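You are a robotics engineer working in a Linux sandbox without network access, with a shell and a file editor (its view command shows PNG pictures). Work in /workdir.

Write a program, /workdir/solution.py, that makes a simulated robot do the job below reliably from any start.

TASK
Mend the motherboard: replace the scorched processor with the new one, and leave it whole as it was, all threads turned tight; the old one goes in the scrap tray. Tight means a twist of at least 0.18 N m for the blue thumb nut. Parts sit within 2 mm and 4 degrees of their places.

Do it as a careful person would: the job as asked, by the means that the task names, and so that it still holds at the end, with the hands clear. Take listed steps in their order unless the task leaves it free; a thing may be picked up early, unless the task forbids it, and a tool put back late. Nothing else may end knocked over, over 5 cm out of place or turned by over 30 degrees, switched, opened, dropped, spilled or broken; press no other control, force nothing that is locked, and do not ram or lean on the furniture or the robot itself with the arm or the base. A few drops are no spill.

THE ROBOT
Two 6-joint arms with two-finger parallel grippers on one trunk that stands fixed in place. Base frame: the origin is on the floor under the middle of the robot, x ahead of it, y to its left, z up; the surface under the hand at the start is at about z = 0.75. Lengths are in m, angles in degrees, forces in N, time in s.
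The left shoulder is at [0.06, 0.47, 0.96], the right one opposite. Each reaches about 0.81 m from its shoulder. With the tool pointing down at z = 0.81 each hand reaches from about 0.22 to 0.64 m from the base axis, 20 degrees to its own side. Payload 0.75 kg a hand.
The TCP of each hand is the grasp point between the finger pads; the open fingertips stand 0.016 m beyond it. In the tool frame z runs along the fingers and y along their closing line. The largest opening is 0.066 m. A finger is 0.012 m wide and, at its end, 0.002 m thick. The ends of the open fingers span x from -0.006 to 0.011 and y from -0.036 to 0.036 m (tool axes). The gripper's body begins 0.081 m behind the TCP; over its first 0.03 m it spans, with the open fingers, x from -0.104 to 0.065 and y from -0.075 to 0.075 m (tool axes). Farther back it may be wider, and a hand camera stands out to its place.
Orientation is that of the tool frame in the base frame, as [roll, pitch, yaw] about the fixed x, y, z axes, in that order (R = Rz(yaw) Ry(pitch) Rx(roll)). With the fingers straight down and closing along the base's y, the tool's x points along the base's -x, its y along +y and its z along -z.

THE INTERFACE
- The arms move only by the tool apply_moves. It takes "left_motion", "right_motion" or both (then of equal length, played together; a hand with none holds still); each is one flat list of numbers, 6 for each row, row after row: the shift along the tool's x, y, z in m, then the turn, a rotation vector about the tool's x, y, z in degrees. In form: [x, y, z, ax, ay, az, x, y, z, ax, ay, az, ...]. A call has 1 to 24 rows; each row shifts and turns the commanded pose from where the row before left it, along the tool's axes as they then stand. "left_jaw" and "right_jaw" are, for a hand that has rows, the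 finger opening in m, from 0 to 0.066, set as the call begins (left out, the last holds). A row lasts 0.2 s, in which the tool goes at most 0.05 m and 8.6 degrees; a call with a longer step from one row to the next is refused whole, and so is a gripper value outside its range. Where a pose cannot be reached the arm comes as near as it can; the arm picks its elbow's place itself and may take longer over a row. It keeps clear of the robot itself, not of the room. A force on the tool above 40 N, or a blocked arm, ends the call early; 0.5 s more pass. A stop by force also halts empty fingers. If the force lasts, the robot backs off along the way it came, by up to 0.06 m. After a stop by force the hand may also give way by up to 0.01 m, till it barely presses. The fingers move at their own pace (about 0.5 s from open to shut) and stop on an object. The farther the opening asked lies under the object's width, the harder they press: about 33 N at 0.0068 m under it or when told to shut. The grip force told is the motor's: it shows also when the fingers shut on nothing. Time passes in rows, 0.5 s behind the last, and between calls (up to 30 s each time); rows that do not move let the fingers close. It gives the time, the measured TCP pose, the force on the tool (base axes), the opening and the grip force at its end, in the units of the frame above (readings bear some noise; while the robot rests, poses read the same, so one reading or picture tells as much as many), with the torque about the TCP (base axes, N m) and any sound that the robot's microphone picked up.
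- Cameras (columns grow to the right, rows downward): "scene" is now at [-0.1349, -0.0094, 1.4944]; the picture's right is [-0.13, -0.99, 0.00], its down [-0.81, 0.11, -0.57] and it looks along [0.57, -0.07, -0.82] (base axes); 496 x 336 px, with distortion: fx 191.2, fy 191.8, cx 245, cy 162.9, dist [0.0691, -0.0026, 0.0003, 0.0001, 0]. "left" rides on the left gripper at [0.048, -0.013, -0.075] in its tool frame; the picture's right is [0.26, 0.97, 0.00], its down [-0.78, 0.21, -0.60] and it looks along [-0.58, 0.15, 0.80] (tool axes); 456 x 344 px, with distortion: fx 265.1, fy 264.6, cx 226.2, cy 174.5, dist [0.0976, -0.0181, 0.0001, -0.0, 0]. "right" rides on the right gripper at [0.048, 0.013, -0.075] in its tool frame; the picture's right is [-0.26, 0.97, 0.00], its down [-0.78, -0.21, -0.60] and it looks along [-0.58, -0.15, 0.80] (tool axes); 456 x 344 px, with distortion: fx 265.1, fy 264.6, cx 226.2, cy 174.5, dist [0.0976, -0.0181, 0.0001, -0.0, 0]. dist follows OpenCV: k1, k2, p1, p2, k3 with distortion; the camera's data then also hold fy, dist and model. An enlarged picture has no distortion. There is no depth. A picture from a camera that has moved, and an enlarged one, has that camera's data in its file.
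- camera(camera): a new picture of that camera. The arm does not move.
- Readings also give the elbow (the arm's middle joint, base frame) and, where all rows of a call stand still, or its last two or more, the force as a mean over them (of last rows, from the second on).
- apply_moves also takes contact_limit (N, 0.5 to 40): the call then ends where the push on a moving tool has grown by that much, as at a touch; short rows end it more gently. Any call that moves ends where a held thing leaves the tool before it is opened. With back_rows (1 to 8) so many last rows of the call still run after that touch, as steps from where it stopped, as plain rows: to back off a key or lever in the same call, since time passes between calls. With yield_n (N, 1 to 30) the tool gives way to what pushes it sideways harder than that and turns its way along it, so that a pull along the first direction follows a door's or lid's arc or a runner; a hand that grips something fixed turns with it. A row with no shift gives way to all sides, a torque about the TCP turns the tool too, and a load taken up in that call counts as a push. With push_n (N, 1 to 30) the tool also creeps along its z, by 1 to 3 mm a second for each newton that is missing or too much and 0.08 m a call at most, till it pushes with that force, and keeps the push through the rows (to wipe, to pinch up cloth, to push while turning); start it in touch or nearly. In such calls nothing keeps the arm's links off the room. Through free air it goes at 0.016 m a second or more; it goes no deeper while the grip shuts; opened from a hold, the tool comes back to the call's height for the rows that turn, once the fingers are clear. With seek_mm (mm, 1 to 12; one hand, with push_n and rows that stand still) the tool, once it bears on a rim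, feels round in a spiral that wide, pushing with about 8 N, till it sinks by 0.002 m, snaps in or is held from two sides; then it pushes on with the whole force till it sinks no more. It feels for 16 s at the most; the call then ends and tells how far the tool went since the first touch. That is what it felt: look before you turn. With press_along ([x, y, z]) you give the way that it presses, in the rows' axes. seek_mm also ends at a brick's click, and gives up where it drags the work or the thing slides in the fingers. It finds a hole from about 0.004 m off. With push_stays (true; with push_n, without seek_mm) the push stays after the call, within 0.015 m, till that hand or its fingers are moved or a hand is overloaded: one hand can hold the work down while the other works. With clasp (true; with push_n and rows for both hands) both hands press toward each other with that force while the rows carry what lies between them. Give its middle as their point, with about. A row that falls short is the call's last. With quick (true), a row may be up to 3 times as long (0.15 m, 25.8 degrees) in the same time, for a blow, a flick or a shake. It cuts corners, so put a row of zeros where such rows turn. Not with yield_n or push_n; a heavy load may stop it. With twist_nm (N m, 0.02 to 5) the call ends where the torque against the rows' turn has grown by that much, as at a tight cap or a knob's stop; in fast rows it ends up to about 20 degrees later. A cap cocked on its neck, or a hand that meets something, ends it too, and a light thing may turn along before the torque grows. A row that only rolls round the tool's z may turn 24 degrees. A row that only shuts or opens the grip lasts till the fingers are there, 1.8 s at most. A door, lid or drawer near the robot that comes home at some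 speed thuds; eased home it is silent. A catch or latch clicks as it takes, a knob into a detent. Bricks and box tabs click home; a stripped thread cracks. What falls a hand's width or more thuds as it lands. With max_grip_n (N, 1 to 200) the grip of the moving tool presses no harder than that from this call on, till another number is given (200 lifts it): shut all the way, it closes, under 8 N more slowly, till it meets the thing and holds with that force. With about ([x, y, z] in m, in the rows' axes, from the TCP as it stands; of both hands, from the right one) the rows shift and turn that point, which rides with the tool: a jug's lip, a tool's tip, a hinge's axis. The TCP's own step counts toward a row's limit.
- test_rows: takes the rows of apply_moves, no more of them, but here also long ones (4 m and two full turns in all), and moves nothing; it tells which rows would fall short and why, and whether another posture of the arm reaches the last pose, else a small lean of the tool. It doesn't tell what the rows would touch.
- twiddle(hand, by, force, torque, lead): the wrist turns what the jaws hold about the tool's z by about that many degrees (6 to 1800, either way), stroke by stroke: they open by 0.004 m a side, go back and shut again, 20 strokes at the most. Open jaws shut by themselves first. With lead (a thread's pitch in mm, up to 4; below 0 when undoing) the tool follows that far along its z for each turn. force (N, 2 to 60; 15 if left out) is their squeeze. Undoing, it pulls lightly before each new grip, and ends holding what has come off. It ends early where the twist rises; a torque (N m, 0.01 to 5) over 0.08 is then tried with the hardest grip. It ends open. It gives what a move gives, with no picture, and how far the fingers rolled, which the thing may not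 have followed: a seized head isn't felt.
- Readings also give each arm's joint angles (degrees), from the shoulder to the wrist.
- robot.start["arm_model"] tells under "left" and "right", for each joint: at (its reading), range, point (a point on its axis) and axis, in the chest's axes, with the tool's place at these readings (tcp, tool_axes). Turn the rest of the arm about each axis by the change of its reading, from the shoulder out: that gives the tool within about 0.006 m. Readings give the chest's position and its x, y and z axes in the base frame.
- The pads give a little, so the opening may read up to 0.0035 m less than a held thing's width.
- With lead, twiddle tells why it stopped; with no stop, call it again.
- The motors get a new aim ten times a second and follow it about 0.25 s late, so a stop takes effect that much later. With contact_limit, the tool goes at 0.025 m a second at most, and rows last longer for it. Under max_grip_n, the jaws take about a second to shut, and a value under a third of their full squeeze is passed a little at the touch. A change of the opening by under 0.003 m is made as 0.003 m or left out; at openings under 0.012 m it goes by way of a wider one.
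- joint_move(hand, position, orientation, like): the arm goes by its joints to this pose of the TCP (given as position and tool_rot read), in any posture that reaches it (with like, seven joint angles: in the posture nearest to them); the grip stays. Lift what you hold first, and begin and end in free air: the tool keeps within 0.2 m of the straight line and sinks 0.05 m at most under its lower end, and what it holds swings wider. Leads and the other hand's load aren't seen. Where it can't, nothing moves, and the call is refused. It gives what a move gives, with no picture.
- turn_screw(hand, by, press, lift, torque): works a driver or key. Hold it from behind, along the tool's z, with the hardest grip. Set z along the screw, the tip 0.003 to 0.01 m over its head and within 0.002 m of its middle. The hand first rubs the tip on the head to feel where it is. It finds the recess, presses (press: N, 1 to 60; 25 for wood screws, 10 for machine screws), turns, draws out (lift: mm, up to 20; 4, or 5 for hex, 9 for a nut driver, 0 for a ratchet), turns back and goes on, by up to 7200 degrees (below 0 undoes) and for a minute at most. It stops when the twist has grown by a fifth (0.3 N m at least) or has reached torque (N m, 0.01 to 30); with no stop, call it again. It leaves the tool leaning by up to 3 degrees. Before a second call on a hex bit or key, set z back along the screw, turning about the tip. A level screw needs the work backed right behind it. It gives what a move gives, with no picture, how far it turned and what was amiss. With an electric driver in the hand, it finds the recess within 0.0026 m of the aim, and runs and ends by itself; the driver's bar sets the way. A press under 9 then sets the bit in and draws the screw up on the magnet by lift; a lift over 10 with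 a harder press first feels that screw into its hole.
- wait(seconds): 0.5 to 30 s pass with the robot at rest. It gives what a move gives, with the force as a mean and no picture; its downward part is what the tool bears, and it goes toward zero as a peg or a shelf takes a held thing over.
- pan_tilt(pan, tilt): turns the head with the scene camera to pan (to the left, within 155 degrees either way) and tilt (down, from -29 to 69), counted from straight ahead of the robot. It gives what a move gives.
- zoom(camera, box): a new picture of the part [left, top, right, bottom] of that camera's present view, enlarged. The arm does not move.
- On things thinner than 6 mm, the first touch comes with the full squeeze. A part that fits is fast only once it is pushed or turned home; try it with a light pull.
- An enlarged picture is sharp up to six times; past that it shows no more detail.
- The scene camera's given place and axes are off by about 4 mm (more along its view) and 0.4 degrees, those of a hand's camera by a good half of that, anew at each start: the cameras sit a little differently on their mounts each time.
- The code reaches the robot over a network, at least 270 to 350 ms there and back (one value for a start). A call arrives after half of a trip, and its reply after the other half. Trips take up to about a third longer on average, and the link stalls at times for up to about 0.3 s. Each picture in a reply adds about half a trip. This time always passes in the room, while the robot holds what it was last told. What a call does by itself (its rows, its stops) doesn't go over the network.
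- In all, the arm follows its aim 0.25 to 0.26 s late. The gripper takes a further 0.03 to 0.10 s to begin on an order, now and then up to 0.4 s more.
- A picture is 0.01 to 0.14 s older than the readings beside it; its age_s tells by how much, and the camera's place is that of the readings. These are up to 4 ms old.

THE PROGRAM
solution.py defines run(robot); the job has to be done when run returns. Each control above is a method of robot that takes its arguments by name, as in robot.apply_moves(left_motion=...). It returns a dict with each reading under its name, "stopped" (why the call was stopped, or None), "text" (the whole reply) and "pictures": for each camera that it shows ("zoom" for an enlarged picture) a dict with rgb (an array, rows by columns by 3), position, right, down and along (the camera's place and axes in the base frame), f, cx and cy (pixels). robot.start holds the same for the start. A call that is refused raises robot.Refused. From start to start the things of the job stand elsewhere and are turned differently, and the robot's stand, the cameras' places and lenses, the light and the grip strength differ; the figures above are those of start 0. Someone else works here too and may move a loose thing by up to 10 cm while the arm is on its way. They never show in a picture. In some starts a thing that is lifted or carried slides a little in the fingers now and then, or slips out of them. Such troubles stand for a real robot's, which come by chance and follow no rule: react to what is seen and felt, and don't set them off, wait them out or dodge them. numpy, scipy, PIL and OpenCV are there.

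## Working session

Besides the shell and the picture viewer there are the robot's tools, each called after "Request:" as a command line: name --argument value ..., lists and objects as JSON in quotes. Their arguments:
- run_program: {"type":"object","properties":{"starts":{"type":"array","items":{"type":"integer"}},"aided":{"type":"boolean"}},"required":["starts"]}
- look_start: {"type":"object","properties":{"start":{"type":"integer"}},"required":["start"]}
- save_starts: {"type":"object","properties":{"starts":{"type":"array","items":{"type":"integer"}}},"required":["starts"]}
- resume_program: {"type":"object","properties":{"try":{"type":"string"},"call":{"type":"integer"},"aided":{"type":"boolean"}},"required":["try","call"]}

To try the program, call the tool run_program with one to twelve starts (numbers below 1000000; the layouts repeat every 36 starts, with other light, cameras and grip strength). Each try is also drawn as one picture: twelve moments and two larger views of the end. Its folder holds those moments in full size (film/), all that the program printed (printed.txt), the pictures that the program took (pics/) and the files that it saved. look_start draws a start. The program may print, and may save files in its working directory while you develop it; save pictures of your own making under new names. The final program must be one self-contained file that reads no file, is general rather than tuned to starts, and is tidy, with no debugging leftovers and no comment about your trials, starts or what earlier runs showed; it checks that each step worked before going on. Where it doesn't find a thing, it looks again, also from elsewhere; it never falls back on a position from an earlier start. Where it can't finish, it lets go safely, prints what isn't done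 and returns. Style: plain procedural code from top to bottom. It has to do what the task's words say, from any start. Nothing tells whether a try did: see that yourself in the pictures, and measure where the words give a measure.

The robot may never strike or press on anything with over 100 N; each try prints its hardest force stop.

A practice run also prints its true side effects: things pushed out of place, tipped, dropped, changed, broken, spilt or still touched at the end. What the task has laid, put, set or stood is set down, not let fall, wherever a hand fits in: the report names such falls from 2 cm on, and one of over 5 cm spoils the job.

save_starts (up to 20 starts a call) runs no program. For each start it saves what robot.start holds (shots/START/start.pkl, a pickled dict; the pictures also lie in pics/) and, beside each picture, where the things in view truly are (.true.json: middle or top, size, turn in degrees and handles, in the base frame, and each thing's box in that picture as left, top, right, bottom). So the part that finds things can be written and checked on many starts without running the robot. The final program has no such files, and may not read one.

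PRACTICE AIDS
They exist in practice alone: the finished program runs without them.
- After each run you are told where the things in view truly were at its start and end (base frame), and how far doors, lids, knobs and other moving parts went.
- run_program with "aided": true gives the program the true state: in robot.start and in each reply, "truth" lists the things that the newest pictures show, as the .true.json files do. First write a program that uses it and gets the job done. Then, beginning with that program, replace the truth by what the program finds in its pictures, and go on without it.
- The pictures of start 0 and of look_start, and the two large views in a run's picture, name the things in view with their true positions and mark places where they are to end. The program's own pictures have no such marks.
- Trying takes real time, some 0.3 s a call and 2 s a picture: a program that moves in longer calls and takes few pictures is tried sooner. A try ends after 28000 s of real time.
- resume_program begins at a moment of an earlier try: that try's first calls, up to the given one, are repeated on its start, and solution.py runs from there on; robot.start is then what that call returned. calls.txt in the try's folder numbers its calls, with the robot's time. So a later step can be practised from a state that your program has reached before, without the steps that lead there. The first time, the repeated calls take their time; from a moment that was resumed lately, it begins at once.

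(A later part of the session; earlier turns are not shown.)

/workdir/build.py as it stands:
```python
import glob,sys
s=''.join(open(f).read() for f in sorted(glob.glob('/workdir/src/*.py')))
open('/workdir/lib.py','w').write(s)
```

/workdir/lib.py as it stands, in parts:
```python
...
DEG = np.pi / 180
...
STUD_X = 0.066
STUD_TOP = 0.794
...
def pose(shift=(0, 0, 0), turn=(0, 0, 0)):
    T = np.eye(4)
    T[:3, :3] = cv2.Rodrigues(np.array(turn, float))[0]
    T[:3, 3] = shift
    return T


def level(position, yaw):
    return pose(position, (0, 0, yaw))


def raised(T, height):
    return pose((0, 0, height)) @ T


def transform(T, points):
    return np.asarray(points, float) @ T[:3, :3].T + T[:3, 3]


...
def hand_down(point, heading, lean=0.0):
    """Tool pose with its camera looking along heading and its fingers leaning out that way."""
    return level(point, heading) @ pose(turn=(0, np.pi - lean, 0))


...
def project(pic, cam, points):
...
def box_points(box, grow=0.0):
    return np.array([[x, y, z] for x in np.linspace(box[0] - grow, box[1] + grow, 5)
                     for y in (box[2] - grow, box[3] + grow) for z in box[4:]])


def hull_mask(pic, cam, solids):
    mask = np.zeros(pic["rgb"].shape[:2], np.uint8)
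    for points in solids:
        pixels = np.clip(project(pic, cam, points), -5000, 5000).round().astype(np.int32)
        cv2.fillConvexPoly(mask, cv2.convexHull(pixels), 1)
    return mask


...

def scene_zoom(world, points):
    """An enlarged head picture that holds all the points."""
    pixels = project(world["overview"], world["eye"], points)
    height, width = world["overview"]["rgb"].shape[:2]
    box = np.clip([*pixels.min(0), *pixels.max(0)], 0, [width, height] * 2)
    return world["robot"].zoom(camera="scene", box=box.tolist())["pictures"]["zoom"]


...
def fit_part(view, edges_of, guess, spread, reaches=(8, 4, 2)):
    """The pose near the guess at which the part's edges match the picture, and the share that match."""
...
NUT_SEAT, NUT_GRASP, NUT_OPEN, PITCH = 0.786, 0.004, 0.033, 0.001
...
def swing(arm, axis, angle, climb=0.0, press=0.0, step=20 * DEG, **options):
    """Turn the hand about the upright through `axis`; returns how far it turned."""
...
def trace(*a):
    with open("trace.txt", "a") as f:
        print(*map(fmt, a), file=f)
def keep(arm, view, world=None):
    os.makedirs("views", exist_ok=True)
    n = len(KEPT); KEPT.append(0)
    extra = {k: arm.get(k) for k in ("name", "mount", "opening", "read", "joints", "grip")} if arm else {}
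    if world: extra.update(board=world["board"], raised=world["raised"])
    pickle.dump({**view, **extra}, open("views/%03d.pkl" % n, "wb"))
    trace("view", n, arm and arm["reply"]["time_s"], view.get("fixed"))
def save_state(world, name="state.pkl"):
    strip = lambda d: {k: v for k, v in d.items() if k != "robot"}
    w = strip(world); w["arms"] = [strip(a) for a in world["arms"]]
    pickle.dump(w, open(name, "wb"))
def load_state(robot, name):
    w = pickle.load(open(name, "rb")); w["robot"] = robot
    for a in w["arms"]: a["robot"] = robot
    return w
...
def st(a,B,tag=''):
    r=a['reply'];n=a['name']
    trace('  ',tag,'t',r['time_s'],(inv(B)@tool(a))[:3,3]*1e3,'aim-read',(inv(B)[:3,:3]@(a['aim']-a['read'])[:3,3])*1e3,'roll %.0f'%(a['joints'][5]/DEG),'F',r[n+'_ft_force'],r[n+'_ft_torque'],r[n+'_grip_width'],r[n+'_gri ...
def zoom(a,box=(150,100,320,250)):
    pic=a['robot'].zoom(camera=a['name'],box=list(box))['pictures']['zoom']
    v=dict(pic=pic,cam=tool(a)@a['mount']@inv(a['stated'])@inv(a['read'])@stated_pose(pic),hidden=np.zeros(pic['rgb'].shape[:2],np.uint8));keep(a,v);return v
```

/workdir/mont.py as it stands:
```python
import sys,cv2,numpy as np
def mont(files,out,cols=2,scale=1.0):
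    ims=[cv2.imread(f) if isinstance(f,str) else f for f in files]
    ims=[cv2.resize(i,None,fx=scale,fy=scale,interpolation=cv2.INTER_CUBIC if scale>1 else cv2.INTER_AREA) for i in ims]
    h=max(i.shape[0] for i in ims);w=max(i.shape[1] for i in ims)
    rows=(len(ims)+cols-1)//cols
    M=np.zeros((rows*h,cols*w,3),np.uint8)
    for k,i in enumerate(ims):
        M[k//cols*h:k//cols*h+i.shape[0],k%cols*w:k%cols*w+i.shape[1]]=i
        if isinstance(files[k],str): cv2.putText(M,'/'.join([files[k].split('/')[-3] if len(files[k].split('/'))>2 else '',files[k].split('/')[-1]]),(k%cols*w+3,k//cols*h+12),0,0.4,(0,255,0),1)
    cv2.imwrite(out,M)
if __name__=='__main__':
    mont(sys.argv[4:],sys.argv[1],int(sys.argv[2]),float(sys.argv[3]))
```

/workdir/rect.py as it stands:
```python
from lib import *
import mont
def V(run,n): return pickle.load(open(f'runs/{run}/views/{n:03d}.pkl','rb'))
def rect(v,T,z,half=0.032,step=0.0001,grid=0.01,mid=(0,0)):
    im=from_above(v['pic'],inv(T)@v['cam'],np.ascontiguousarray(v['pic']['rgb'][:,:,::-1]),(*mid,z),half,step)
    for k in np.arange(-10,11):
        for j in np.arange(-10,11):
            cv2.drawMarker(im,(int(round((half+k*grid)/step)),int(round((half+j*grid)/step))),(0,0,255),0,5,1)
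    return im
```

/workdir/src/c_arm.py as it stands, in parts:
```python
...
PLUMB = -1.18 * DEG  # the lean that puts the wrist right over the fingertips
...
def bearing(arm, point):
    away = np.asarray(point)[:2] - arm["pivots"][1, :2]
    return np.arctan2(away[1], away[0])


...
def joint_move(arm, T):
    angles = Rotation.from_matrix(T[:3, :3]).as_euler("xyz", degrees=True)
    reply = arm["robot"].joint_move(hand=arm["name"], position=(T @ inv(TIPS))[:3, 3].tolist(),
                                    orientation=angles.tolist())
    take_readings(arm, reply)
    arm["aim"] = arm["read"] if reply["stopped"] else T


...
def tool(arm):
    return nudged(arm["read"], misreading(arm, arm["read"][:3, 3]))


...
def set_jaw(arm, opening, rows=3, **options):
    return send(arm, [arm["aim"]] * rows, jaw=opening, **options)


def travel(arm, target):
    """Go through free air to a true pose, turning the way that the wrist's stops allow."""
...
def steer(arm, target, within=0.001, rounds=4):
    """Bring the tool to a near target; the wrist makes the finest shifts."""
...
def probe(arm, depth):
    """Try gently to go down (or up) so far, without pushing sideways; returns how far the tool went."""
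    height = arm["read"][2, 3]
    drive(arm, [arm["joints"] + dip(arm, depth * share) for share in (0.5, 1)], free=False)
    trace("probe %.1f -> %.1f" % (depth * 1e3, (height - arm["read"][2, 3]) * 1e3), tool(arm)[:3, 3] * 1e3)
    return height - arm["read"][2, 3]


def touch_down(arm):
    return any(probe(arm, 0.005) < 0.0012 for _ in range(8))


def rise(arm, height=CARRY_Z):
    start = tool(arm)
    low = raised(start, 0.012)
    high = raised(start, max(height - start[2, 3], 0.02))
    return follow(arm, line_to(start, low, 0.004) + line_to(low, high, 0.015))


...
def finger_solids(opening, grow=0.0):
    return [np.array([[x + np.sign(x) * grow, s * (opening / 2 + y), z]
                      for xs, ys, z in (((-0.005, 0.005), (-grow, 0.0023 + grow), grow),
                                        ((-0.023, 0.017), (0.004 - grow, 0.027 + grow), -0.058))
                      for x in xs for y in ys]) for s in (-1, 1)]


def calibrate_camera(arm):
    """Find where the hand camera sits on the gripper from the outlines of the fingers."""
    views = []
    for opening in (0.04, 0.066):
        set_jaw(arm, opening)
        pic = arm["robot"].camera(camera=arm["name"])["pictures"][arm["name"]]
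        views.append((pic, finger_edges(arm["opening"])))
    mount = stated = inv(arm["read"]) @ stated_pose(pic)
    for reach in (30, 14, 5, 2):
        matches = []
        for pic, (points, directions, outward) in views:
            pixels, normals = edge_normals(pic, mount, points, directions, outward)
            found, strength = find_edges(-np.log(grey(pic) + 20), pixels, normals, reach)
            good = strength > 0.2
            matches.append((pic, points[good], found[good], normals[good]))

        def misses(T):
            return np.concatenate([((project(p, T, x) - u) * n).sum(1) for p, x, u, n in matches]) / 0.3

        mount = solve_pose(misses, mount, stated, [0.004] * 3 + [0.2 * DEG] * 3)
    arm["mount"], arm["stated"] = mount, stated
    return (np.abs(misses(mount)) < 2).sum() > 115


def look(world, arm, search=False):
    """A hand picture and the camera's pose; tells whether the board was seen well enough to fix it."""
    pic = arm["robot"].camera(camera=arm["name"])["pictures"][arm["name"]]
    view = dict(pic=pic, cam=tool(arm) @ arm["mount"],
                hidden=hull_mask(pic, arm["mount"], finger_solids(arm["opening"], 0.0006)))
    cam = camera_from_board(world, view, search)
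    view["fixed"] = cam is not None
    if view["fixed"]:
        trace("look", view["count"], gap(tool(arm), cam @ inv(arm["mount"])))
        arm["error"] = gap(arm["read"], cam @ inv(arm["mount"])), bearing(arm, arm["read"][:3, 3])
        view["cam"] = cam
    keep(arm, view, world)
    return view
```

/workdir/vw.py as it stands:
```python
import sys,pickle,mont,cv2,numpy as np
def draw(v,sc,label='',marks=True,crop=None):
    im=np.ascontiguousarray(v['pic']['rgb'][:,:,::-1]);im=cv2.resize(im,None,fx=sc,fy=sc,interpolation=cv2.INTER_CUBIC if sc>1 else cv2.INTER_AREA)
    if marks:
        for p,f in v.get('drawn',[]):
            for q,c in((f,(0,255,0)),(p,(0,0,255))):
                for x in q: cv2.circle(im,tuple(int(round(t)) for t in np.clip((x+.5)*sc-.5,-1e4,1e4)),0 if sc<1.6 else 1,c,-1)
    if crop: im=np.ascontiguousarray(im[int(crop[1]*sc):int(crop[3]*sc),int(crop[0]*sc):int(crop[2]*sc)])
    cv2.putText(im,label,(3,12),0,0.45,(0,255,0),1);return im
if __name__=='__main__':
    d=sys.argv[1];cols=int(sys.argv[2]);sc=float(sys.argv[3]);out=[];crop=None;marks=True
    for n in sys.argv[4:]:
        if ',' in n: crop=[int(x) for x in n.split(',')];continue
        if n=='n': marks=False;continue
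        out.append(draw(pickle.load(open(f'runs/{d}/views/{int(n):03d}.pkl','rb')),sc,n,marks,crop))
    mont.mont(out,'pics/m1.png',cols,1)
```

Request:
run_program --starts '[1,2,5,8,10,14,15,16,19,21,25,28]' --aided true

```text
start 1: the program ran to its end; ended at 40 s after 25 calls; force stops 0; side effects: none; picture: runs/025_start1/film.png
truly, at the start (base frame, m): returned motherboard middle [0.428, -0.093, 0.772], turned -79.0 degrees; new processor middle [0.479, 0.147, 0.762], turned 70.0 degrees; heat sink middle [0.433, -0.092, 0.797], turned -79.0 degrees; blue thumb nut middle [0.42, -0.027, 0.794], turned -79.0 degrees; blue thumb nut middle [0.445, -0.157, 0.794], turned -79.0 degrees; scrap tray top [0.494, -0.322, 0.754], turned -71.0 degrees; processor holder middle [0.425, 0.15, 0.76], turned -87.0 degrees; scrap tray middle [0.494, -0.322, 0.761], turned -71.0 degrees; processor change leaflet middle [0.699, -0.069, 0.883], turned -91.0 degrees
truly, at the end (base frame, m): returned motherboard middle [0.428, -0.093, 0.772], turned -79.0 degrees; new processor middle [0.479, 0.147, 0.762], turned 70.0 degrees; heat sink middle [0.433, -0.092, 0.797], turned -79.0 degrees; blue thumb nut middle [0.42, -0.027, 0.794], turned -79.0 degrees; blue thumb nut middle [0.445, -0.157, 0.794], turned -79.0 degrees; scorched processor middle [0.433, -0.092, 0.777], turned -79.0 degrees; scrap tray top [0.494, -0.322, 0.754], turned -71.0 degrees; processor holder middle [0.425, 0.15, 0.76], turned -87.0 degrees; processor change leaflet middle [0.699, -0.069, 0.883], turned -91.0 degrees; laundry tote middle [0.665, 0.475, 0.787], turned -90.0 degrees; yellow t-shirt middle [0.662, 0.48, 0.793], its own corners (two of the hem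, then the upper outer ends) [[0.54, 0.491, 0.756], [0.678, 0.497, 0.755], [0.553, 0.381, 0.758], [0.583, 0.547, 0.755]], the middle of its top edge [0.795, 0.456, 0.763], 13% lying open; scrap tray middle [0.494, -0.322, 0.761], turned -71.0 degrees

start 2: the program ran to its end; ended at 39 s after 25 calls; force stops 0; side effects: none; picture: runs/025_start2/film.png
truly, at the start (base frame, m): returned motherboard middle [0.445, 0.105, 0.772], turned -60.0 degrees; new processor middle [0.465, 0.374, 0.759], turned 102.0 degrees; heat sink middle [0.449, 0.108, 0.797], turned -60.0 degrees; blue thumb nut middle [0.416, 0.165, 0.794], turned -60.0 degrees; blue thumb nut middle [0.483, 0.051, 0.794], turned -60.0 degrees; scrap tray top [0.541, -0.119, 0.754], turned -88.0 degrees; processor holder middle [0.484, 0.317, 0.76], turned -87.0 degrees; scrap tray middle [0.541, -0.119, 0.761], turned -88.0 degrees; processor change leaflet middle [0.759, 0.104, 0.883], turned -81.0 degrees
truly, at the end (base frame, m): returned motherboard middle [0.445, 0.105, 0.772], turned -60.0 degrees; new processor middle [0.465, 0.374, 0.759], turned 102.0 degrees; heat sink middle [0.449, 0.108, 0.797], turned -60.0 degrees; blue thumb nut middle [0.416, 0.165, 0.794], turned -60.0 degrees; blue thumb nut middle [0.483, 0.051, 0.794], turned -60.0 degrees; scorched processor middle [0.449, 0.108, 0.777], turned -60.0 degrees; scrap tray top [0.541, -0.119, 0.754], turned -88.0 degrees; processor holder middle [0.484, 0.317, 0.76], turned -87.0 degrees; processor change leaflet middle [0.759, 0.104, 0.883], turned -81.0 degrees; laundry tote middle [0.715, 0.675, 0.787], turned -90.0 degrees; yellow t-shirt middle [0.712, 0.68, 0.793], its own corners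 (two of the hem, then the upper outer ends) [[0.59, 0.691, 0.756], [0.728, 0.697, 0.755], [0.603, 0.581, 0.758], [0.633, 0.747, 0.755]], the middle of its top edge [0.845, 0.656, 0.763], 13% lying open

start 5: the program ran to its end; ended at 38 s after 24 calls; force stops 0; side effects: none; picture: runs/025_start5/film.png
truly, at the start (base frame, m): returned motherboard middle [0.404, 0.051, 0.772], turned -82.0 degrees; new processor middle [0.476, 0.241, 0.769], turned 97.0 degrees; heat sink middle [0.409, 0.052, 0.797], turned -82.0 degrees; blue thumb nut middle [0.399, 0.117, 0.794], turned -82.0 degrees; blue thumb nut middle [0.418, -0.013, 0.794], turned -82.0 degrees; scrap tray top [0.524, -0.206, 0.754], turned -75.0 degrees; processor holder middle [0.479, 0.275, 0.76], turned -97.0 degrees; scrap tray middle [0.524, -0.206, 0.761], turned -75.0 degrees
truly, at the end (base frame, m): returned motherboard middle [0.404, 0.051, 0.772], turned -82.0 degrees; new processor middle [0.476, 0.241, 0.769], turned 97.0 degrees; heat sink middle [0.409, 0.052, 0.797], turned -82.0 degrees; blue thumb nut middle [0.399, 0.117, 0.794], turned -82.0 degrees; blue thumb nut middle [0.418, -0.013, 0.794], turned -82.0 degrees; scorched processor middle [0.409, 0.052, 0.777], turned -82.0 degrees; scrap tray top [0.524, -0.206, 0.754], turned -75.0 degrees; processor holder middle [0.479, 0.275, 0.76], turned -97.0 degrees; processor change leaflet middle [0.753, 0.012, 0.883], turned -78.0 degrees; scrap tray middle [0.524, -0.206, 0.761], turned -75.0 degrees

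start 8: the program ran to its end; ended at 37 s after 24 calls; force stops 0; side effects: none; picture: runs/025_start8/film.png
truly, at the start (base frame, m): returned motherboard middle [0.407, 0.029, 0.772], turned -61.0 degrees; new processor middle [0.405, 0.284, 0.766], turned -176.0 degrees; heat sink middle [0.412, 0.032, 0.797], turned -61.0 degrees; blue thumb nut middle [0.379, 0.09, 0.794], turned -61.0 degrees; blue thumb nut middle [0.444, -0.026, 0.794], turned -61.0 degrees; scrap tray top [0.519, -0.257, 0.754], turned -79.0 degrees; processor holder middle [0.426, 0.247, 0.76], turned -82.0 degrees; scrap tray middle [0.519, -0.257, 0.761], turned -79.0 degrees
truly, at the end (base frame, m): returned motherboard middle [0.407, 0.029, 0.772], turned -61.0 degrees; new processor middle [0.405, 0.284, 0.766], turned -176.0 degrees; heat sink middle [0.412, 0.032, 0.797], turned -61.0 degrees; blue thumb nut middle [0.379, 0.09, 0.794], turned -61.0 degrees; blue thumb nut middle [0.444, -0.026, 0.794], turned -61.0 degrees; scrap tray top [0.519, -0.257, 0.754], turned -79.0 degrees; processor holder middle [0.426, 0.247, 0.76], turned -82.0 degrees; processor change leaflet middle [0.727, 0.093, 0.883], turned -103.0 degrees; laundry tote middle [0.665, 0.575, 0.787], turned -90.0 degrees; yellow t-shirt middle [0.662, 0.58, 0.793], its own corners (two of the hem, then the upper outer ends) [[0.54, 0.591, 0.756], [0.678, 0.597, 0.755], [0.553, 0.481, 0.758], [0.583, 0.647, 0.755]], the middle of its top edge [0.795, 0.556, 0.763], 13% lying open

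start 10: the program ran to its end; ended at 38 s after 26 calls; force stops 0; side effects: none; picture: runs/025_start10/film.png
truly, at the start (base frame, m): returned motherboard middle [0.389, 0.099, 0.772], turned -73.0 degrees; new processor middle [0.551, 0.366, 0.765], turned -55.0 degrees; heat sink middle [0.394, 0.101, 0.797], turned -73.0 degrees; blue thumb nut middle [0.374, 0.164, 0.794], turned -73.0 degrees; blue thumb nut middle [0.413, 0.038, 0.794], turned -73.0 degrees; scrap tray top [0.566, -0.133, 0.754], turned -99.0 degrees; processor holder middle [0.506, 0.337, 0.76], turned -88.0 degrees; scrap tray middle [0.566, -0.133, 0.761], turned -99.0 degrees; processor change leaflet middle [0.776, 0.199, 0.883], turned -80.0 degrees
truly, at the end (base frame, m): returned motherboard middle [0.389, 0.099, 0.772], turned -73.0 degrees; new processor middle [0.551, 0.366, 0.765], turned -55.0 degrees; heat sink middle [0.394, 0.101, 0.797], turned -73.0 degrees; blue thumb nut middle [0.374, 0.164, 0.794], turned -73.0 degrees; blue thumb nut middle [0.413, 0.038, 0.794], turned -73.0 degrees; scrap tray top [0.566, -0.133, 0.754], turned -99.0 degrees; processor holder middle [0.506, 0.337, 0.76], turned -88.0 degrees; processor change leaflet middle [0.776, 0.199, 0.883], turned -80.0 degrees; laundry tote middle [0.715, 0.675, 0.787], turned -90.0 degrees; yellow t-shirt middle [0.712, 0.68, 0.793], its own corners (two of the hem, then the upper outer ends) [[0.59, 0.691, 0.756], [0.728, 0.697, 0.755], [0.603, 0.581, 0.758], [0.633, 0.747, 0.755]], the middle of its top edge [0.845, 0.656, 0.763], 13% lying open

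start 14: the program ran to its end; ended at 37 s after 24 calls; force stops 0; side effects: none; picture: runs/025_start14/film.png
truly, at the start (base frame, m): returned motherboard middle [0.425, -0.02, 0.772], turned -78.0 degrees; new processor middle [0.392, 0.207, 0.757], turned 69.0 degrees; heat sink middle [0.43, -0.019, 0.797], turned -78.0 degrees; blue thumb nut middle [0.416, 0.045, 0.794], turned -78.0 degrees; blue thumb nut middle [0.443, -0.084, 0.794], turned -78.0 degrees; scrap tray top [0.482, -0.251, 0.754], turned -102.0 degrees; scrap tray middle [0.482, -0.251, 0.761], turned -102.0 degrees; processor holder middle [0.457, 0.214, 0.76], turned -98.0 degrees; processor change leaflet middle [0.716, -0.091, 0.883], turned -100.0 degrees
truly, at the end (base frame, m): returned motherboard middle [0.425, -0.02, 0.772], turned -78.0 degrees; new processor middle [0.392, 0.207, 0.757], turned 69.0 degrees; heat sink middle [0.43, -0.019, 0.797], turned -78.0 degrees; blue thumb nut middle [0.416, 0.045, 0.794], turned -78.0 degrees; blue thumb nut middle [0.443, -0.084, 0.794], turned -78.0 degrees; scorched processor middle [0.43, -0.019, 0.777], turned -78.0 degrees; scrap tray top [0.482, -0.251, 0.754], turned -102.0 degrees; processor holder middle [0.457, 0.214, 0.76], turned -98.0 degrees; processor change leaflet middle [0.716, -0.091, 0.883], turned -100.0 degrees

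start 15: the program ran to its end; ended at 45 s after 26 calls; force stops 0; side effects: none; picture: runs/025_start15/film.png
truly, at the start (base frame, m): returned motherboard middle [0.395, 0.018, 0.772], turned -98.0 degrees; new processor middle [0.486, 0.191, 0.762], turned 59.0 degrees; heat sink middle [0.4, 0.017, 0.797], turned -98.0 degrees; blue thumb nut middle [0.41, 0.083, 0.794], turned -98.0 degrees; blue thumb nut middle [0.391, -0.048, 0.794], turned -98.0 degrees; scrap tray top [0.486, -0.248, 0.754], turned -82.0 degrees; processor holder middle [0.45, 0.239, 0.76], turned -86.0 degrees; scrap tray middle [0.486, -0.248, 0.761], turned -82.0 degrees; processor change leaflet middle [0.698, 0.116, 0.883], turned -107.0 degrees
truly, at the end (base frame, m): returned motherboard middle [0.395, 0.018, 0.772], turned -98.0 degrees; new processor middle [0.543, 0.122, 0.752], turned 46.0 degrees; heat sink middle [0.4, 0.017, 0.797], turned -98.0 degrees; blue thumb nut middle [0.41, 0.083, 0.794], turned -98.0 degrees; blue thumb nut middle [0.391, -0.048, 0.794], turned -98.0 degrees; scorched processor middle [0.4, 0.017, 0.777], turned -98.0 degrees; scrap tray top [0.486, -0.248, 0.754], turned -82.0 degrees; processor holder middle [0.45, 0.239, 0.76], turned -86.0 degrees; processor change leaflet middle [0.698, 0.116, 0.883], turned -107.0 degrees; laundry tote middle [0.665, 0.575, 0.787], turned -90.0 degrees; yellow t-shirt middle [0.662, 0.58, 0.793], its own corners (two of the hem, then the upper outer ends) [[0.54, 0.591, 0.756], [0.678, 0.597, 0.755], [0.553, 0.481, 0.758], [0.583, 0.647, 0.755]], the middle of its top edge [0.795, 0.556, 0.763], 13% lying open; scrap tray middle [0.486, -0.248, 0.761], turned -82.0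 degrees

start 16: the program ran to its end; ended at 40 s after 26 calls; force stops 0; side effects: none; picture: runs/025_start16/film.png
truly, at the start (base frame, m): returned motherboard middle [0.397, -0.008, 0.772], turned -102.0 degrees; new processor middle [0.539, 0.207, 0.765], turned -35.0 degrees; heat sink middle [0.402, -0.009, 0.797], turned -102.0 degrees; blue thumb nut middle [0.416, 0.055, 0.794], turned -102.0 degrees; blue thumb nut middle [0.388, -0.074, 0.794], turned -102.0 degrees; scrap tray top [0.558, -0.232, 0.754], turned -92.0 degrees; processor holder middle [0.495, 0.195, 0.76], turned -90.0 degrees; scrap tray middle [0.558, -0.232, 0.761], turned -92.0 degrees
truly, at the end (base frame, m): returned motherboard middle [0.397, -0.008, 0.772], turned -102.0 degrees; new processor middle [0.539, 0.207, 0.765], turned -35.0 degrees; heat sink middle [0.402, -0.009, 0.797], turned -102.0 degrees; blue thumb nut middle [0.416, 0.055, 0.794], turned -102.0 degrees; blue thumb nut middle [0.388, -0.074, 0.794], turned -102.0 degrees; scrap tray top [0.558, -0.232, 0.754], turned -92.0 degrees; processor holder middle [0.495, 0.195, 0.76], turned -90.0 degrees; laundry tote middle [0.715, 0.525, 0.787], turned -90.0 degrees; yellow t-shirt middle [0.712, 0.53, 0.793], its own corners (two of the hem, then the upper outer ends) [[0.59, 0.541, 0.756], [0.728, 0.547, 0.755], [0.603, 0.431, 0.758], [0.633, 0.597, 0.755]], the middle of its top edge [0.845, 0.506, 0.763], 13% lying open; processor change leaflet middle [0.773, -0.129, 0.883], turned -91.0 degrees; scrap tray middle [0.558, -0.232, 0.761], turned -92.0 degrees

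start 19: the program ran to its end; ended at 38 s after 24 calls; force stops 0; side effects: none; picture: runs/025_start19/film.png
truly, at the start (base frame, m): returned motherboard middle [0.377, 0.037, 0.772], turned -93.0 degrees; new processor middle [0.528, 0.265, 0.771], turned 137.0 degrees; heat sink middle [0.382, 0.036, 0.797], turned -93.0 degrees; blue thumb nut middle [0.386, 0.102, 0.794], turned -93.0 degrees; blue thumb nut middle [0.378, -0.03, 0.794], turned -93.0 degrees; scrap tray top [0.534, -0.168, 0.754], turned -74.0 degrees; scrap tray middle [0.534, -0.168, 0.761], turned -74.0 degrees; processor holder middle [0.495, 0.267, 0.76], turned -83.0 degrees
truly, at the end (base frame, m): returned motherboard middle [0.377, 0.037, 0.772], turned -93.0 degrees; new processor middle [0.528, 0.265, 0.771], turned 137.0 degrees; heat sink middle [0.382, 0.036, 0.797], turned -93.0 degrees; blue thumb nut middle [0.386, 0.102, 0.794], turned -93.0 degrees; blue thumb nut middle [0.378, -0.03, 0.794], turned -93.0 degrees; scrap tray top [0.534, -0.168, 0.754], turned -74.0 degrees; processor holder middle [0.495, 0.267, 0.76], turned -83.0 degrees; processor change leaflet middle [0.769, 0.037, 0.883], turned -105.0 degrees; laundry tote middle [0.715, 0.625, 0.787], turned -90.0 degrees; yellow t-shirt middle [0.712, 0.63, 0.793], its own corners (two of the hem, then the upper outer ends) [[0.59, 0.641, 0.756], [0.728, 0.647, 0.755], [0.603, 0.531, 0.758], [0.633, 0.697, 0.755]], the middle of its top edge [0.845, 0.606, 0.763], 13% lying open; scrap tray middle [0.534, -0.168, 0.761], turned -74.0 degrees

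start 21: the program ran to its end; ended at 36 s after 24 calls; force stops 0; side effects: none; picture: runs/025_start21/film.png
truly, at the start (base frame, m): returned motherboard middle [0.495, 0.064, 0.772], turned -115.0 degrees; new processor middle [0.482, 0.314, 0.771], turned -169.0 degrees; heat sink middle [0.5, 0.062, 0.797], turned -115.0 degrees; blue thumb nut middle [0.528, 0.122, 0.794], turned -115.0 degrees; blue thumb nut middle [0.471, 0.003, 0.794], turned -115.0 degrees; scrap tray top [0.555, -0.202, 0.754], turned -103.0 degrees; scrap tray middle [0.555, -0.202, 0.761], turned -103.0 degrees; processor holder middle [0.485, 0.302, 0.76], turned -93.0 degrees
truly, at the end (base frame, m): returned motherboard middle [0.495, 0.064, 0.772], turned -115.0 degrees; new processor middle [0.482, 0.314, 0.771], turned -169.0 degrees; heat sink middle [0.5, 0.062, 0.797], turned -115.0 degrees; blue thumb nut middle [0.528, 0.122, 0.794], turned -115.0 degrees; blue thumb nut middle [0.471, 0.003, 0.794], turned -115.0 degrees; scrap tray top [0.555, -0.202, 0.754], turned -103.0 degrees; processor holder middle [0.485, 0.302, 0.76], turned -93.0 degrees; processor change leaflet middle [0.756, 0.122, 0.883], turned -95.0 degrees; laundry tote middle [0.715, 0.625, 0.787], turned -90.0 degrees; yellow t-shirt middle [0.712, 0.63, 0.793], its own corners (two of the hem, then the upper outer ends) [[0.59, 0.641, 0.756], [0.728, 0.647, 0.755], [0.603, 0.531, 0.758], [0.633, 0.697, 0.755]], the middle of its top edge [0.845, 0.606, 0.763], 13% lying open

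start 25: the program ran to its end; ended at 41 s after 25 calls; force stops 0; side effects: none; picture: runs/025_start25/film.png
truly, at the start (base frame, m): returned motherboard middle [0.468, -0.04, 0.772], turned -85.0 degrees; new processor middle [0.495, 0.14, 0.772], turned -102.0 degrees; heat sink middle [0.473, -0.039, 0.797], turned -85.0 degrees; blue thumb nut middle [0.467, 0.027, 0.794], turned -85.0 degrees; blue thumb nut middle [0.48, -0.105, 0.794], turned -85.0 degrees; scrap tray top [0.555, -0.26, 0.754], turned -85.0 degrees; processor holder middle [0.494, 0.163, 0.76], turned -102.0 degrees
truly, at the end (base frame, m): returned motherboard middle [0.468, -0.04, 0.772], turned -85.0 degrees; new processor middle [0.495, 0.14, 0.772], turned -102.0 degrees; heat sink middle [0.473, -0.039, 0.797], turned -85.0 degrees; blue thumb nut middle [0.467, 0.027, 0.794], turned -85.0 degrees; blue thumb nut middle [0.48, -0.105, 0.794], turned -85.0 degrees; scorched processor middle [0.473, -0.039, 0.777], turned -85.0 degrees; scrap tray top [0.555, -0.26, 0.754], turned -85.0 degrees; processor holder middle [0.494, 0.163, 0.76], turned -102.0 degrees; processor change leaflet middle [0.748, -0.052, 0.883], turned -93.0 degrees; scrap tray middle [0.555, -0.26, 0.761], turned -85.0 degrees

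start 28: the program ran to its end; ended at 40 s after 25 calls; force stops 0; side effects: none; picture: runs/025_start28/film.png
truly, at the start (base frame, m): returned motherboard middle [0.368, -0.009, 0.772], turned -86.0 degrees; new processor middle [0.439, 0.257, 0.764], turned -158.0 degrees; heat sink middle [0.373, -0.009, 0.797], turned -86.0 degrees; blue thumb nut middle [0.368, 0.057, 0.794], turned -86.0 degrees; blue thumb nut middle [0.378, -0.075, 0.794], turned -86.0 degrees; scrap tray top [0.411, -0.222, 0.754], turned -86.0 degrees; processor holder middle [0.388, 0.249, 0.76], turned -102.0 degrees; scrap tray middle [0.411, -0.222, 0.761], turned -86.0 degrees; processor change leaflet middle [0.65, -0.109, 0.883], turned -72.0 degrees
truly, at the end (base frame, m): returned motherboard middle [0.368, -0.009, 0.772], turned -86.0 degrees; new processor middle [0.439, 0.257, 0.764], turned -158.0 degrees; heat sink middle [0.373, -0.009, 0.797], turned -86.0 degrees; blue thumb nut middle [0.368, 0.057, 0.794], turned -86.0 degrees; blue thumb nut middle [0.378, -0.075, 0.794], turned -86.0 degrees; scrap tray top [0.411, -0.222, 0.754], turned -86.0 degrees; processor holder middle [0.388, 0.249, 0.76], turned -102.0 degrees; laundry tote middle [0.615, 0.575, 0.787], turned -90.0 degrees; yellow t-shirt middle [0.612, 0.58, 0.793], its own corners (two of the hem, then the upper outer ends) [[0.49, 0.591, 0.756], [0.628, 0.597, 0.755], [0.503, 0.481, 0.758], [0.533, 0.647, 0.755]], the middle of its top edge [0.745, 0.556, 0.763], 13% lying open; processor change leaflet middle [0.65, -0.109, 0.883], turned -72.0 degrees; folded yellow t-shirt middle [0.577, -0.526, 0.779], turned -89.0 degrees; folded yellow t-shirt middle [0.595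, -0.533, 0.759], turned -91.0 degrees
```

```bash
cd /workdir; python3 - <<'E'
from rect import *
import vw,glob
S=[1,2,5,8,10,14,15,16,19,21,25,28]
for n,f,sc in ((3,'m1',0.7),(6,'m2',0.76)):
    mont.mont([vw.draw(V('025_start%d'%s,n),sc,str(s)) for s in S if os.path.exists('runs/025_start%d/views/%03d.pkl'%(s,n))],'pics/%s.png'%f,4,1)
E
grep -h -E "True \[|False|look" runs/025*/trace.txt | cut -c1-50 | paste - - - 
```

```text
True [3.3 2.8 1.2|0.2 -0.0 -0.3]	look 535 [4.2 -3.6 0.7|0.6 -0.4 0.2]	look 312 [-0.3 2.6 -0.4|-0.3 0.2 -0.1]
look 243 [0.1 0.1 -0.7|-0.0 -0.1 -0.1]	True [0.1 0.2 -1.3|-0.1 0.2 -0.1]	look 542 [7.0 -0.8 1.7|-0.7 1.3 -3.1]
view 5 32.5 False	view 6 37.4 False	True [0.7 0.1 2.9|0.1 0.3 -0.1]
look 541 [10.2 -2.7 -0.3|-3.2 -0.0 3.1]	look 332 [-0.2 3.9 -1.1|-0.1 0.1 0.3]	look 262 [0.4 1.1 -0.1|-0.0 -0.2 0.2]
True [0.2 -3.2 5.2|-0.0 0.1 -0.1]	look 548 [4.8 -9.7 0.5|-1.4 -1.6 -3.3]	look 345 [3.2 2.3 -0.1|-0.5 0.3 -0.1]
look 259 [-0.2 -0.1 -0.4|-0.1 0.0 -0.2]	True [0.4 1.2 4.0|-0.2 -0.0 -0.1]	look 593 [9.0 5.8 3.7|-0.5 3.0 -2.5]
view 5 32.8 False	view 6 39.6 False	True [0.6 0.1 2.3|-0.0 0.1 0.1]
look 544 [-1.1 2.6 -0.7|-0.4 -3.4 -2.6]	view 5 33.4 False	view 6 36.8 False
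True [1.1 -0.9 2.7|-0.1 0.1 0.0]	look 572 [-5.0 2.4 0.4|-0.7 -3.4 -7.2]	look 101 [1.9 8.8 1.0|-0.0 -0.1 -0.2]
look 72 [-0.0 0.1 1.2|0.3 0.0 -0.2]	True [0.1 3.5 4.5|-0.0 0.2 -0.1]	look 493 [9.3 -4.2 0.0|1.6 -2.5 2.0]
view 5 32.3 False	view 6 35.4 False	True [-1.4 0.8 0.8|-0.0 0.0 -0.3]
look 501 [14.5 5.6 5.2|-0.6 4.3 4.2]	look 417 [-0.7 1.5 -3.6|-0.1 0.3 0.4]	look 329 [0.4 -0.3 -0.6|0.0 -0.1 0.3]
True [-2.6 -1.7 2.3|0.1 0.4 -0.2]	look 577 [3.1 3.6 1.9|-0.5 1.6 1.2]	view 5 34.2 False
view 6 39.3 False	True [0.6 -0.2 0.5|-0.1 0.2 -0.2]	look 541 [-0.7 14.6 1.6|2.2 2.7 1.5]
look 138 [-0.8 -1.2 1.7|0.1 0.2 0.0]	look 89 [0.1 0.3 -2.0|0.0 0.1 0.1]	True [1.4 -0.1 1.0|-0.1 -0.1 0.1]
look 543 [3.2 -1.1 1.7|-1.0 0.0 2.4]	view 5 33.4 False	view 6 36.7 False
```

View /workdir/pics/m1.png

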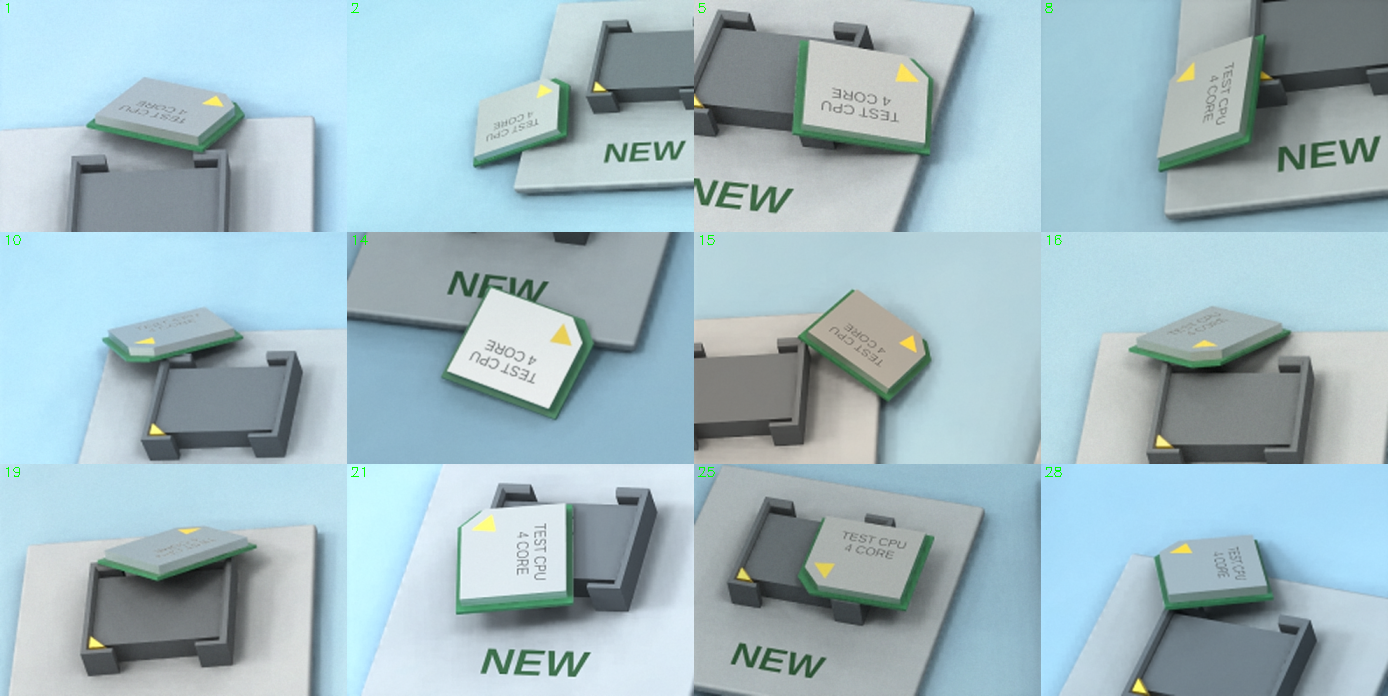

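View /workdir/pics/m2.png

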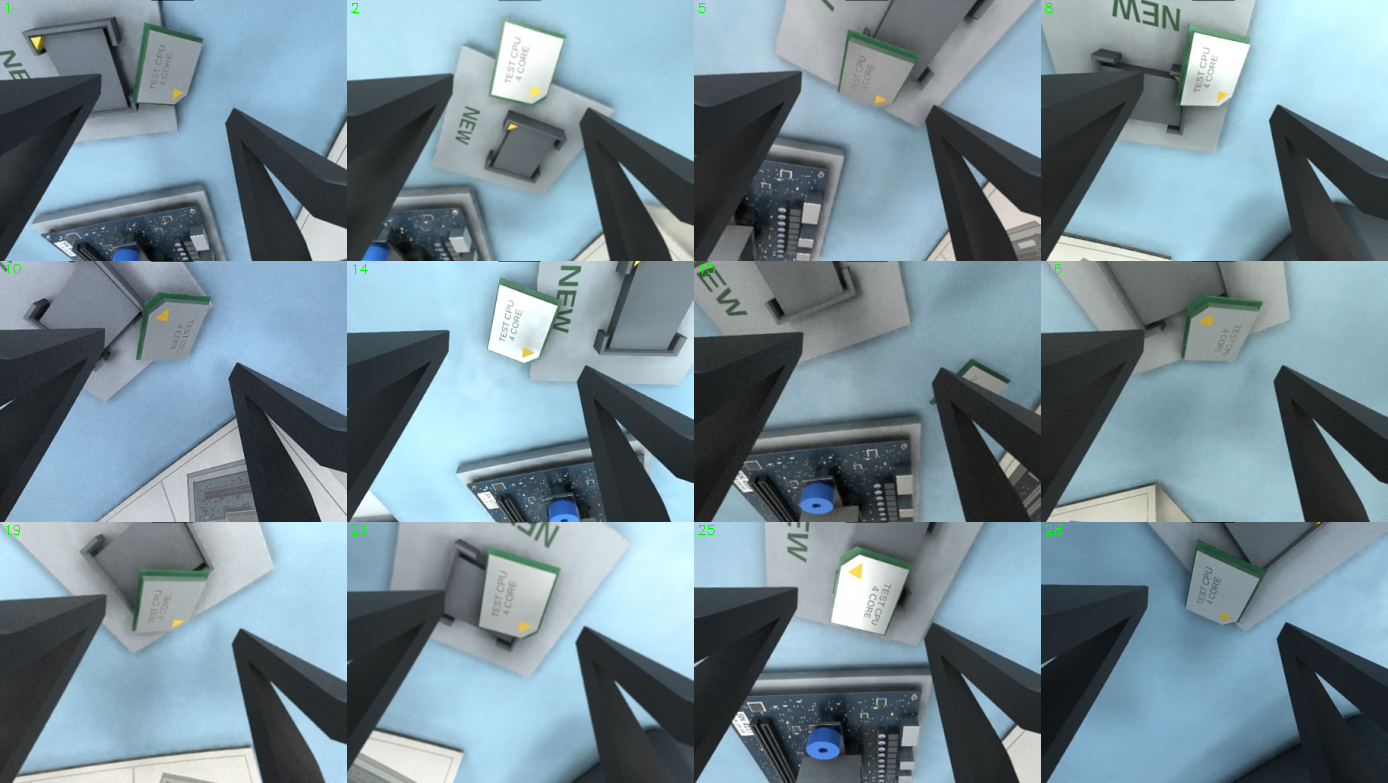

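```bash
cd /workdir; python3 - <<'E'
from rect import *
r='024_start33'
for n in (17,18,25,26):
    p=V(r,n)['pic'];print({k:(np.round(v,4).tolist() if k!='rgb' and not isinstance(v,str) else '') for k,v in p.items()},p['rgb'].shape)
import vw
mont.mont([vw.draw(V(r,26),3,'',crop=(100,15,310,225)),vw.draw(V('025_start16',3),2,'',crop=(100,60,400,375))],'pics/m1.png',2,1)
E
```

```text
{'position': [0.409, 0.1709, 0.8915], 'right': [0.9951, -0.098, -0.0188], 'down': [-0.068, -0.8042, 0.5904], 'along': [-0.0729, -0.5862, -0.8068], 'f': 265.1, 'cx': 226.2, 'cy': 174.5, 'fy': 264.6, 'dist': [0.0976, -0.0181, 0.0001, -0.0, 0.0], 'model': '', 'age_s': 0.105, 'rgb': ''} (344, 456, 3)
{'position': [0.409, 0.1708, 0.8915], 'right': [0.9951, -0.098, -0.0186], 'down': [-0.0682, -0.8042, 0.5904], 'along': [-0.0728, -0.5863, -0.8068], 'f': 426.4, 'cx': 207.2, 'cy': 241.8, 'age_s': 0.106, 'rgb': ''} (347, 456, 3)
{'position': [0.3878, 0.3518, 0.8721], 'right': [0.7033, -0.7103, -0.0284], 'down': [-0.5548, -0.5734, 0.6028], 'along': [-0.4444, -0.4083, -0.7973], 'f': 265.1, 'cx': 226.2, 'cy': 174.5, 'fy': 264.6, 'dist': [0.0976, -0.0181, 0.0001, -0.0, 0.0], 'model': '', 'age_s': 0.097, 'rgb': ''} (344, 456, 3)
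{'position': [0.3879, 0.3516, 0.8721], 'right': [0.7032, -0.7104, -0.0281], 'down': [-0.5551, -0.5732, 0.6027], 'along': [-0.4443, -0.4082, -0.7974], 'f': 426.4, 'cx': 207.2, 'cy': 241.8, 'age_s': 0.079, 'rgb': ''} (347, 456, 3)
```

View /workdir/pics/m1.png

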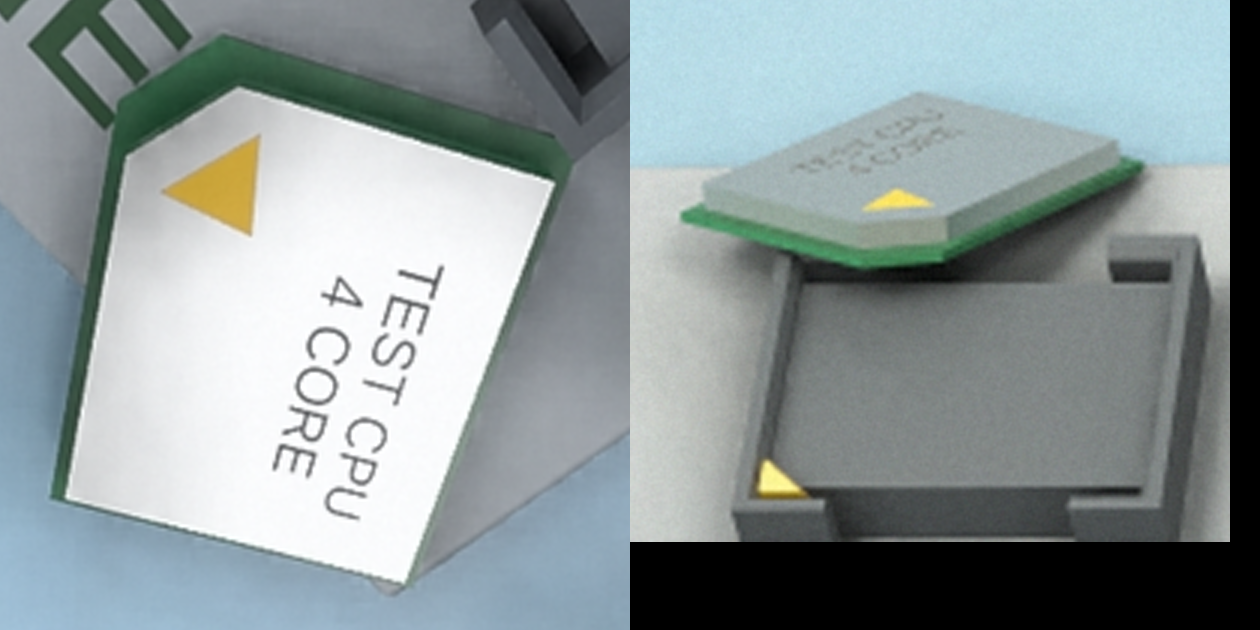

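```bash
cd /workdir; python3 - <<'E'
s=open('src/b_board.py').read()
s=s.replace('''def scene_zoom(world, points):
    """An enlarged head picture that holds all the points."""
    pixels = project(world["overview"], world["eye"], points)
    height, width = world["overview"]["rgb"].shape[:2]
    box = np.clip([*pixels.min(0), *pixels.max(0)], 0, [width, height] * 2)
    return world["robot"].zoom(camera="scene", box=box.tolist())["pictures"]["zoom"]
''','''def enlarged(robot, camera, whole, cam, points):
    """A new, enlarged picture of that part of a camera's whole picture which holds the points."""
    pixels, size = project(whole, cam, points), np.array(whole["rgb"].shape[1::-1])
    low = np.clip(pixels.min(0), 0, size - 30)
    high = np.clip(pixels.max(0), low + 20, size)
    return robot.zoom(camera=camera, box=[*low.tolist(), *high.tolist()])["pictures"]["zoom"]


def scene_zoom(world, points):
    return enlarged(world["robot"], "scene", world["overview"], world["eye"], points)
''')
open('src/b_board.py','w').write(s)
s=open('src/c_arm.py').read()
s=s.replace('''    pic = arm["robot"].camera(camera=arm["name"])["pictures"][arm["name"]]
    view = dict(pic=pic, cam=tool(arm) @ arm["mount"],
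                hidden=hull_mask(pic, arm["mount"], finger_solids(arm["opening"], 0.0006)))
''','''    pic = arm["whole"] = arm["robot"].camera(camera=arm["name"])["pictures"][arm["name"]]
    view = hand_view(arm, pic)
''')
s=s.replace('''def look(world''','''def hand_view(arm, pic):
    return dict(pic=pic, cam=tool(arm) @ arm["mount"],
                hidden=hull_mask(pic, arm["mount"], finger_solids(arm["opening"], 0.0006)))


def close_up(arm, points):
    return hand_view(arm, enlarged(arm["robot"], arm["name"], arm["whole"], tool(arm) @ arm["mount"], points))


def look(world''')
s=s.replace('''def touch_down''','''def over(arm, target, height):
    """The pose from which a dip of the shoulder alone leads to the target."""
    away = target[:3, 3] - arm["pivots"][1]
    return pose(height * np.r_[-away[:2] * away[2] / (away[:2] @ away[:2]), 1]) @ target


def touch_down''')
open('src/c_arm.py','w').write(s)
E
cat > solution.py <<'E'
import sys;sys.path.insert(0,'/workdir')
from lib import *
def cu(world,a,T,m=0.02,reaches=(30,10,4,2)):
    v=close_up(a,transform(T,box_points((-m,m,-m,m,0.004,0.015))))
    U,sh=fit_part(v,nut_edges,T,[.004]*3+[.05,.05,.01],reaches);v['T']=U;keep(a,v,world)
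    trace('nut',sh,inv(world['board'])@U,'in hand',(inv(tool(a))@U)[:3,3]*1e3);return U
def run(robot):
    world=load_state(robot,'/workdir/runs/020_start33/state.pkl')
    for a in world['arms']:
        a['trim']=np.zeros((2,6));joint_move(a,raised(a['aim'],0.02))
    B=world['board'];a=world['arms'][0]
    nut=level((0.277,0.335,0.75),0);h=bearing(a,nut[:3,3])
    travel(a,hand_down((*nut[:2,3],.8),h,PLUMB));look(world,a);steer(a,hand_down((*nut[:2,3],.775),h,PLUMB));nut=cu(world,a,nut,.03)
    steer(a,hand_down((*nut[:2,3],.772),h,PLUMB));steer(a,hand_down(nut[:3,3]+[0,0,.004],h,PLUMB));nut=cu(world,a,nut)
    steer(a,hand_down(nut[:3,3]+[0,0,.003],h,PLUMB));set_jaw(a,0);grip=inv(tool(a))@nut;rise(a,.82)
    grip=inv(tool(a))@cu(world,a,tool(a)@grip)
    stud=transform(B,(-STUD_X,0,STUD_TOP));h=bearing(a,stud);half=150*DEG
    travel(a,hand_down(stud+[0,0,.03],h+half,PLUMB));look(world,a)
    def aimed(off):
        T=hand_down(stud,h+half,PLUMB);return pose(stud+off-(T@grip)[:3,3])@T
    for off in ((0.0035,0,0),(0,0,0),(0,0.0035,0),(0,0,0),(0,0,0)):
        T=aimed(np.array(off)-[0,0,.0007])
        steer(a,over(a,T,.005),.001);look(world,a);steer(a,over(a,T,.004),.0004,6);probe(a,.009)
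        U=cu(world,a,tool(a)@grip);trace('LANDED',off)
    save_state(world,'on.pkl');trace('SAVED',a['reply']['time_s'])
    total=0
    for k in range(11):
        t=swing(a,stud,-2*half,-PITCH*half/np.pi,press=.004 if k<2 else 0,twist_nm=0.15,max_grip_n=33 if k<4 else 12);total+=t
        st(a,B,'turned %.0f'%(total/DEG))
        if a['reply']['stopped']: trace(a['reply']['text']);break
        if k<2: probe(a,-.007);probe(a,.003 )
        probe(a,0);set_jaw(a,NUT_OPEN,2);swing(a,stud,2*half)
        look(world,a);U=cu(world,a,level(U[:3,3],0))
        steer(a,hand_down((*stud[:2],U[2,3]+.004),h+half,PLUMB));set_jaw(a,0,max_grip_n=200 if k<3 else 12,rows=5)
    save_state(world)
E
python3 build.py
```

```text
(no output)
```

Request:
resume_program --try "020_start33" --call 288 --aided true

```text
start 33: the program ran to its end; ended at 854 s after 137 calls; force stops 0; side effects: sink nut is still touched; picture: runs/026_start33/film.png
truly, at the start (base frame, m): returned motherboard middle [0.399, 0.124, 0.772], turned -108.0 degrees; new processor middle [0.356, 0.32, 0.759], turned -148.0 degrees; heat sink middle [0.404, 0.122, 0.797], turned -108.0 degrees; blue thumb nut middle [0.425, 0.185, 0.794], turned -108.0 degrees; blue thumb nut middle [0.384, 0.06, 0.794], turned -108.0 degrees; scrap tray top [0.443, -0.138, 0.754], turned -106.0 degrees; scrap tray middle [0.443, -0.138, 0.761], turned -106.0 degrees; processor holder middle [0.399, 0.344, 0.76], turned -92.0 degrees; processor change leaflet middle [0.678, 0.062, 0.883], turned -82.0 degrees
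truly, at the end (base frame, m): returned motherboard middle [0.399, 0.124, 0.772], turned -108.0 degrees; new processor middle [0.356, 0.32, 0.759], turned -148.0 degrees; heat sink middle [0.404, 0.122, 0.797], turned -108.0 degrees; blue thumb nut middle [0.283, 0.416, 0.757], turned -74.0 degrees; blue thumb nut middle [0.425, 0.185, 0.794], turned 159.0 degrees; scrap tray top [0.443, -0.138, 0.754], turned -106.0 degrees; processor holder middle [0.399, 0.344, 0.76], turned -92.0 degrees; processor change leaflet middle [0.678, 0.062, 0.883], turned -82.0 degrees; scrap tray middle [0.443, -0.138, 0.761], turned -106.0 degrees
```

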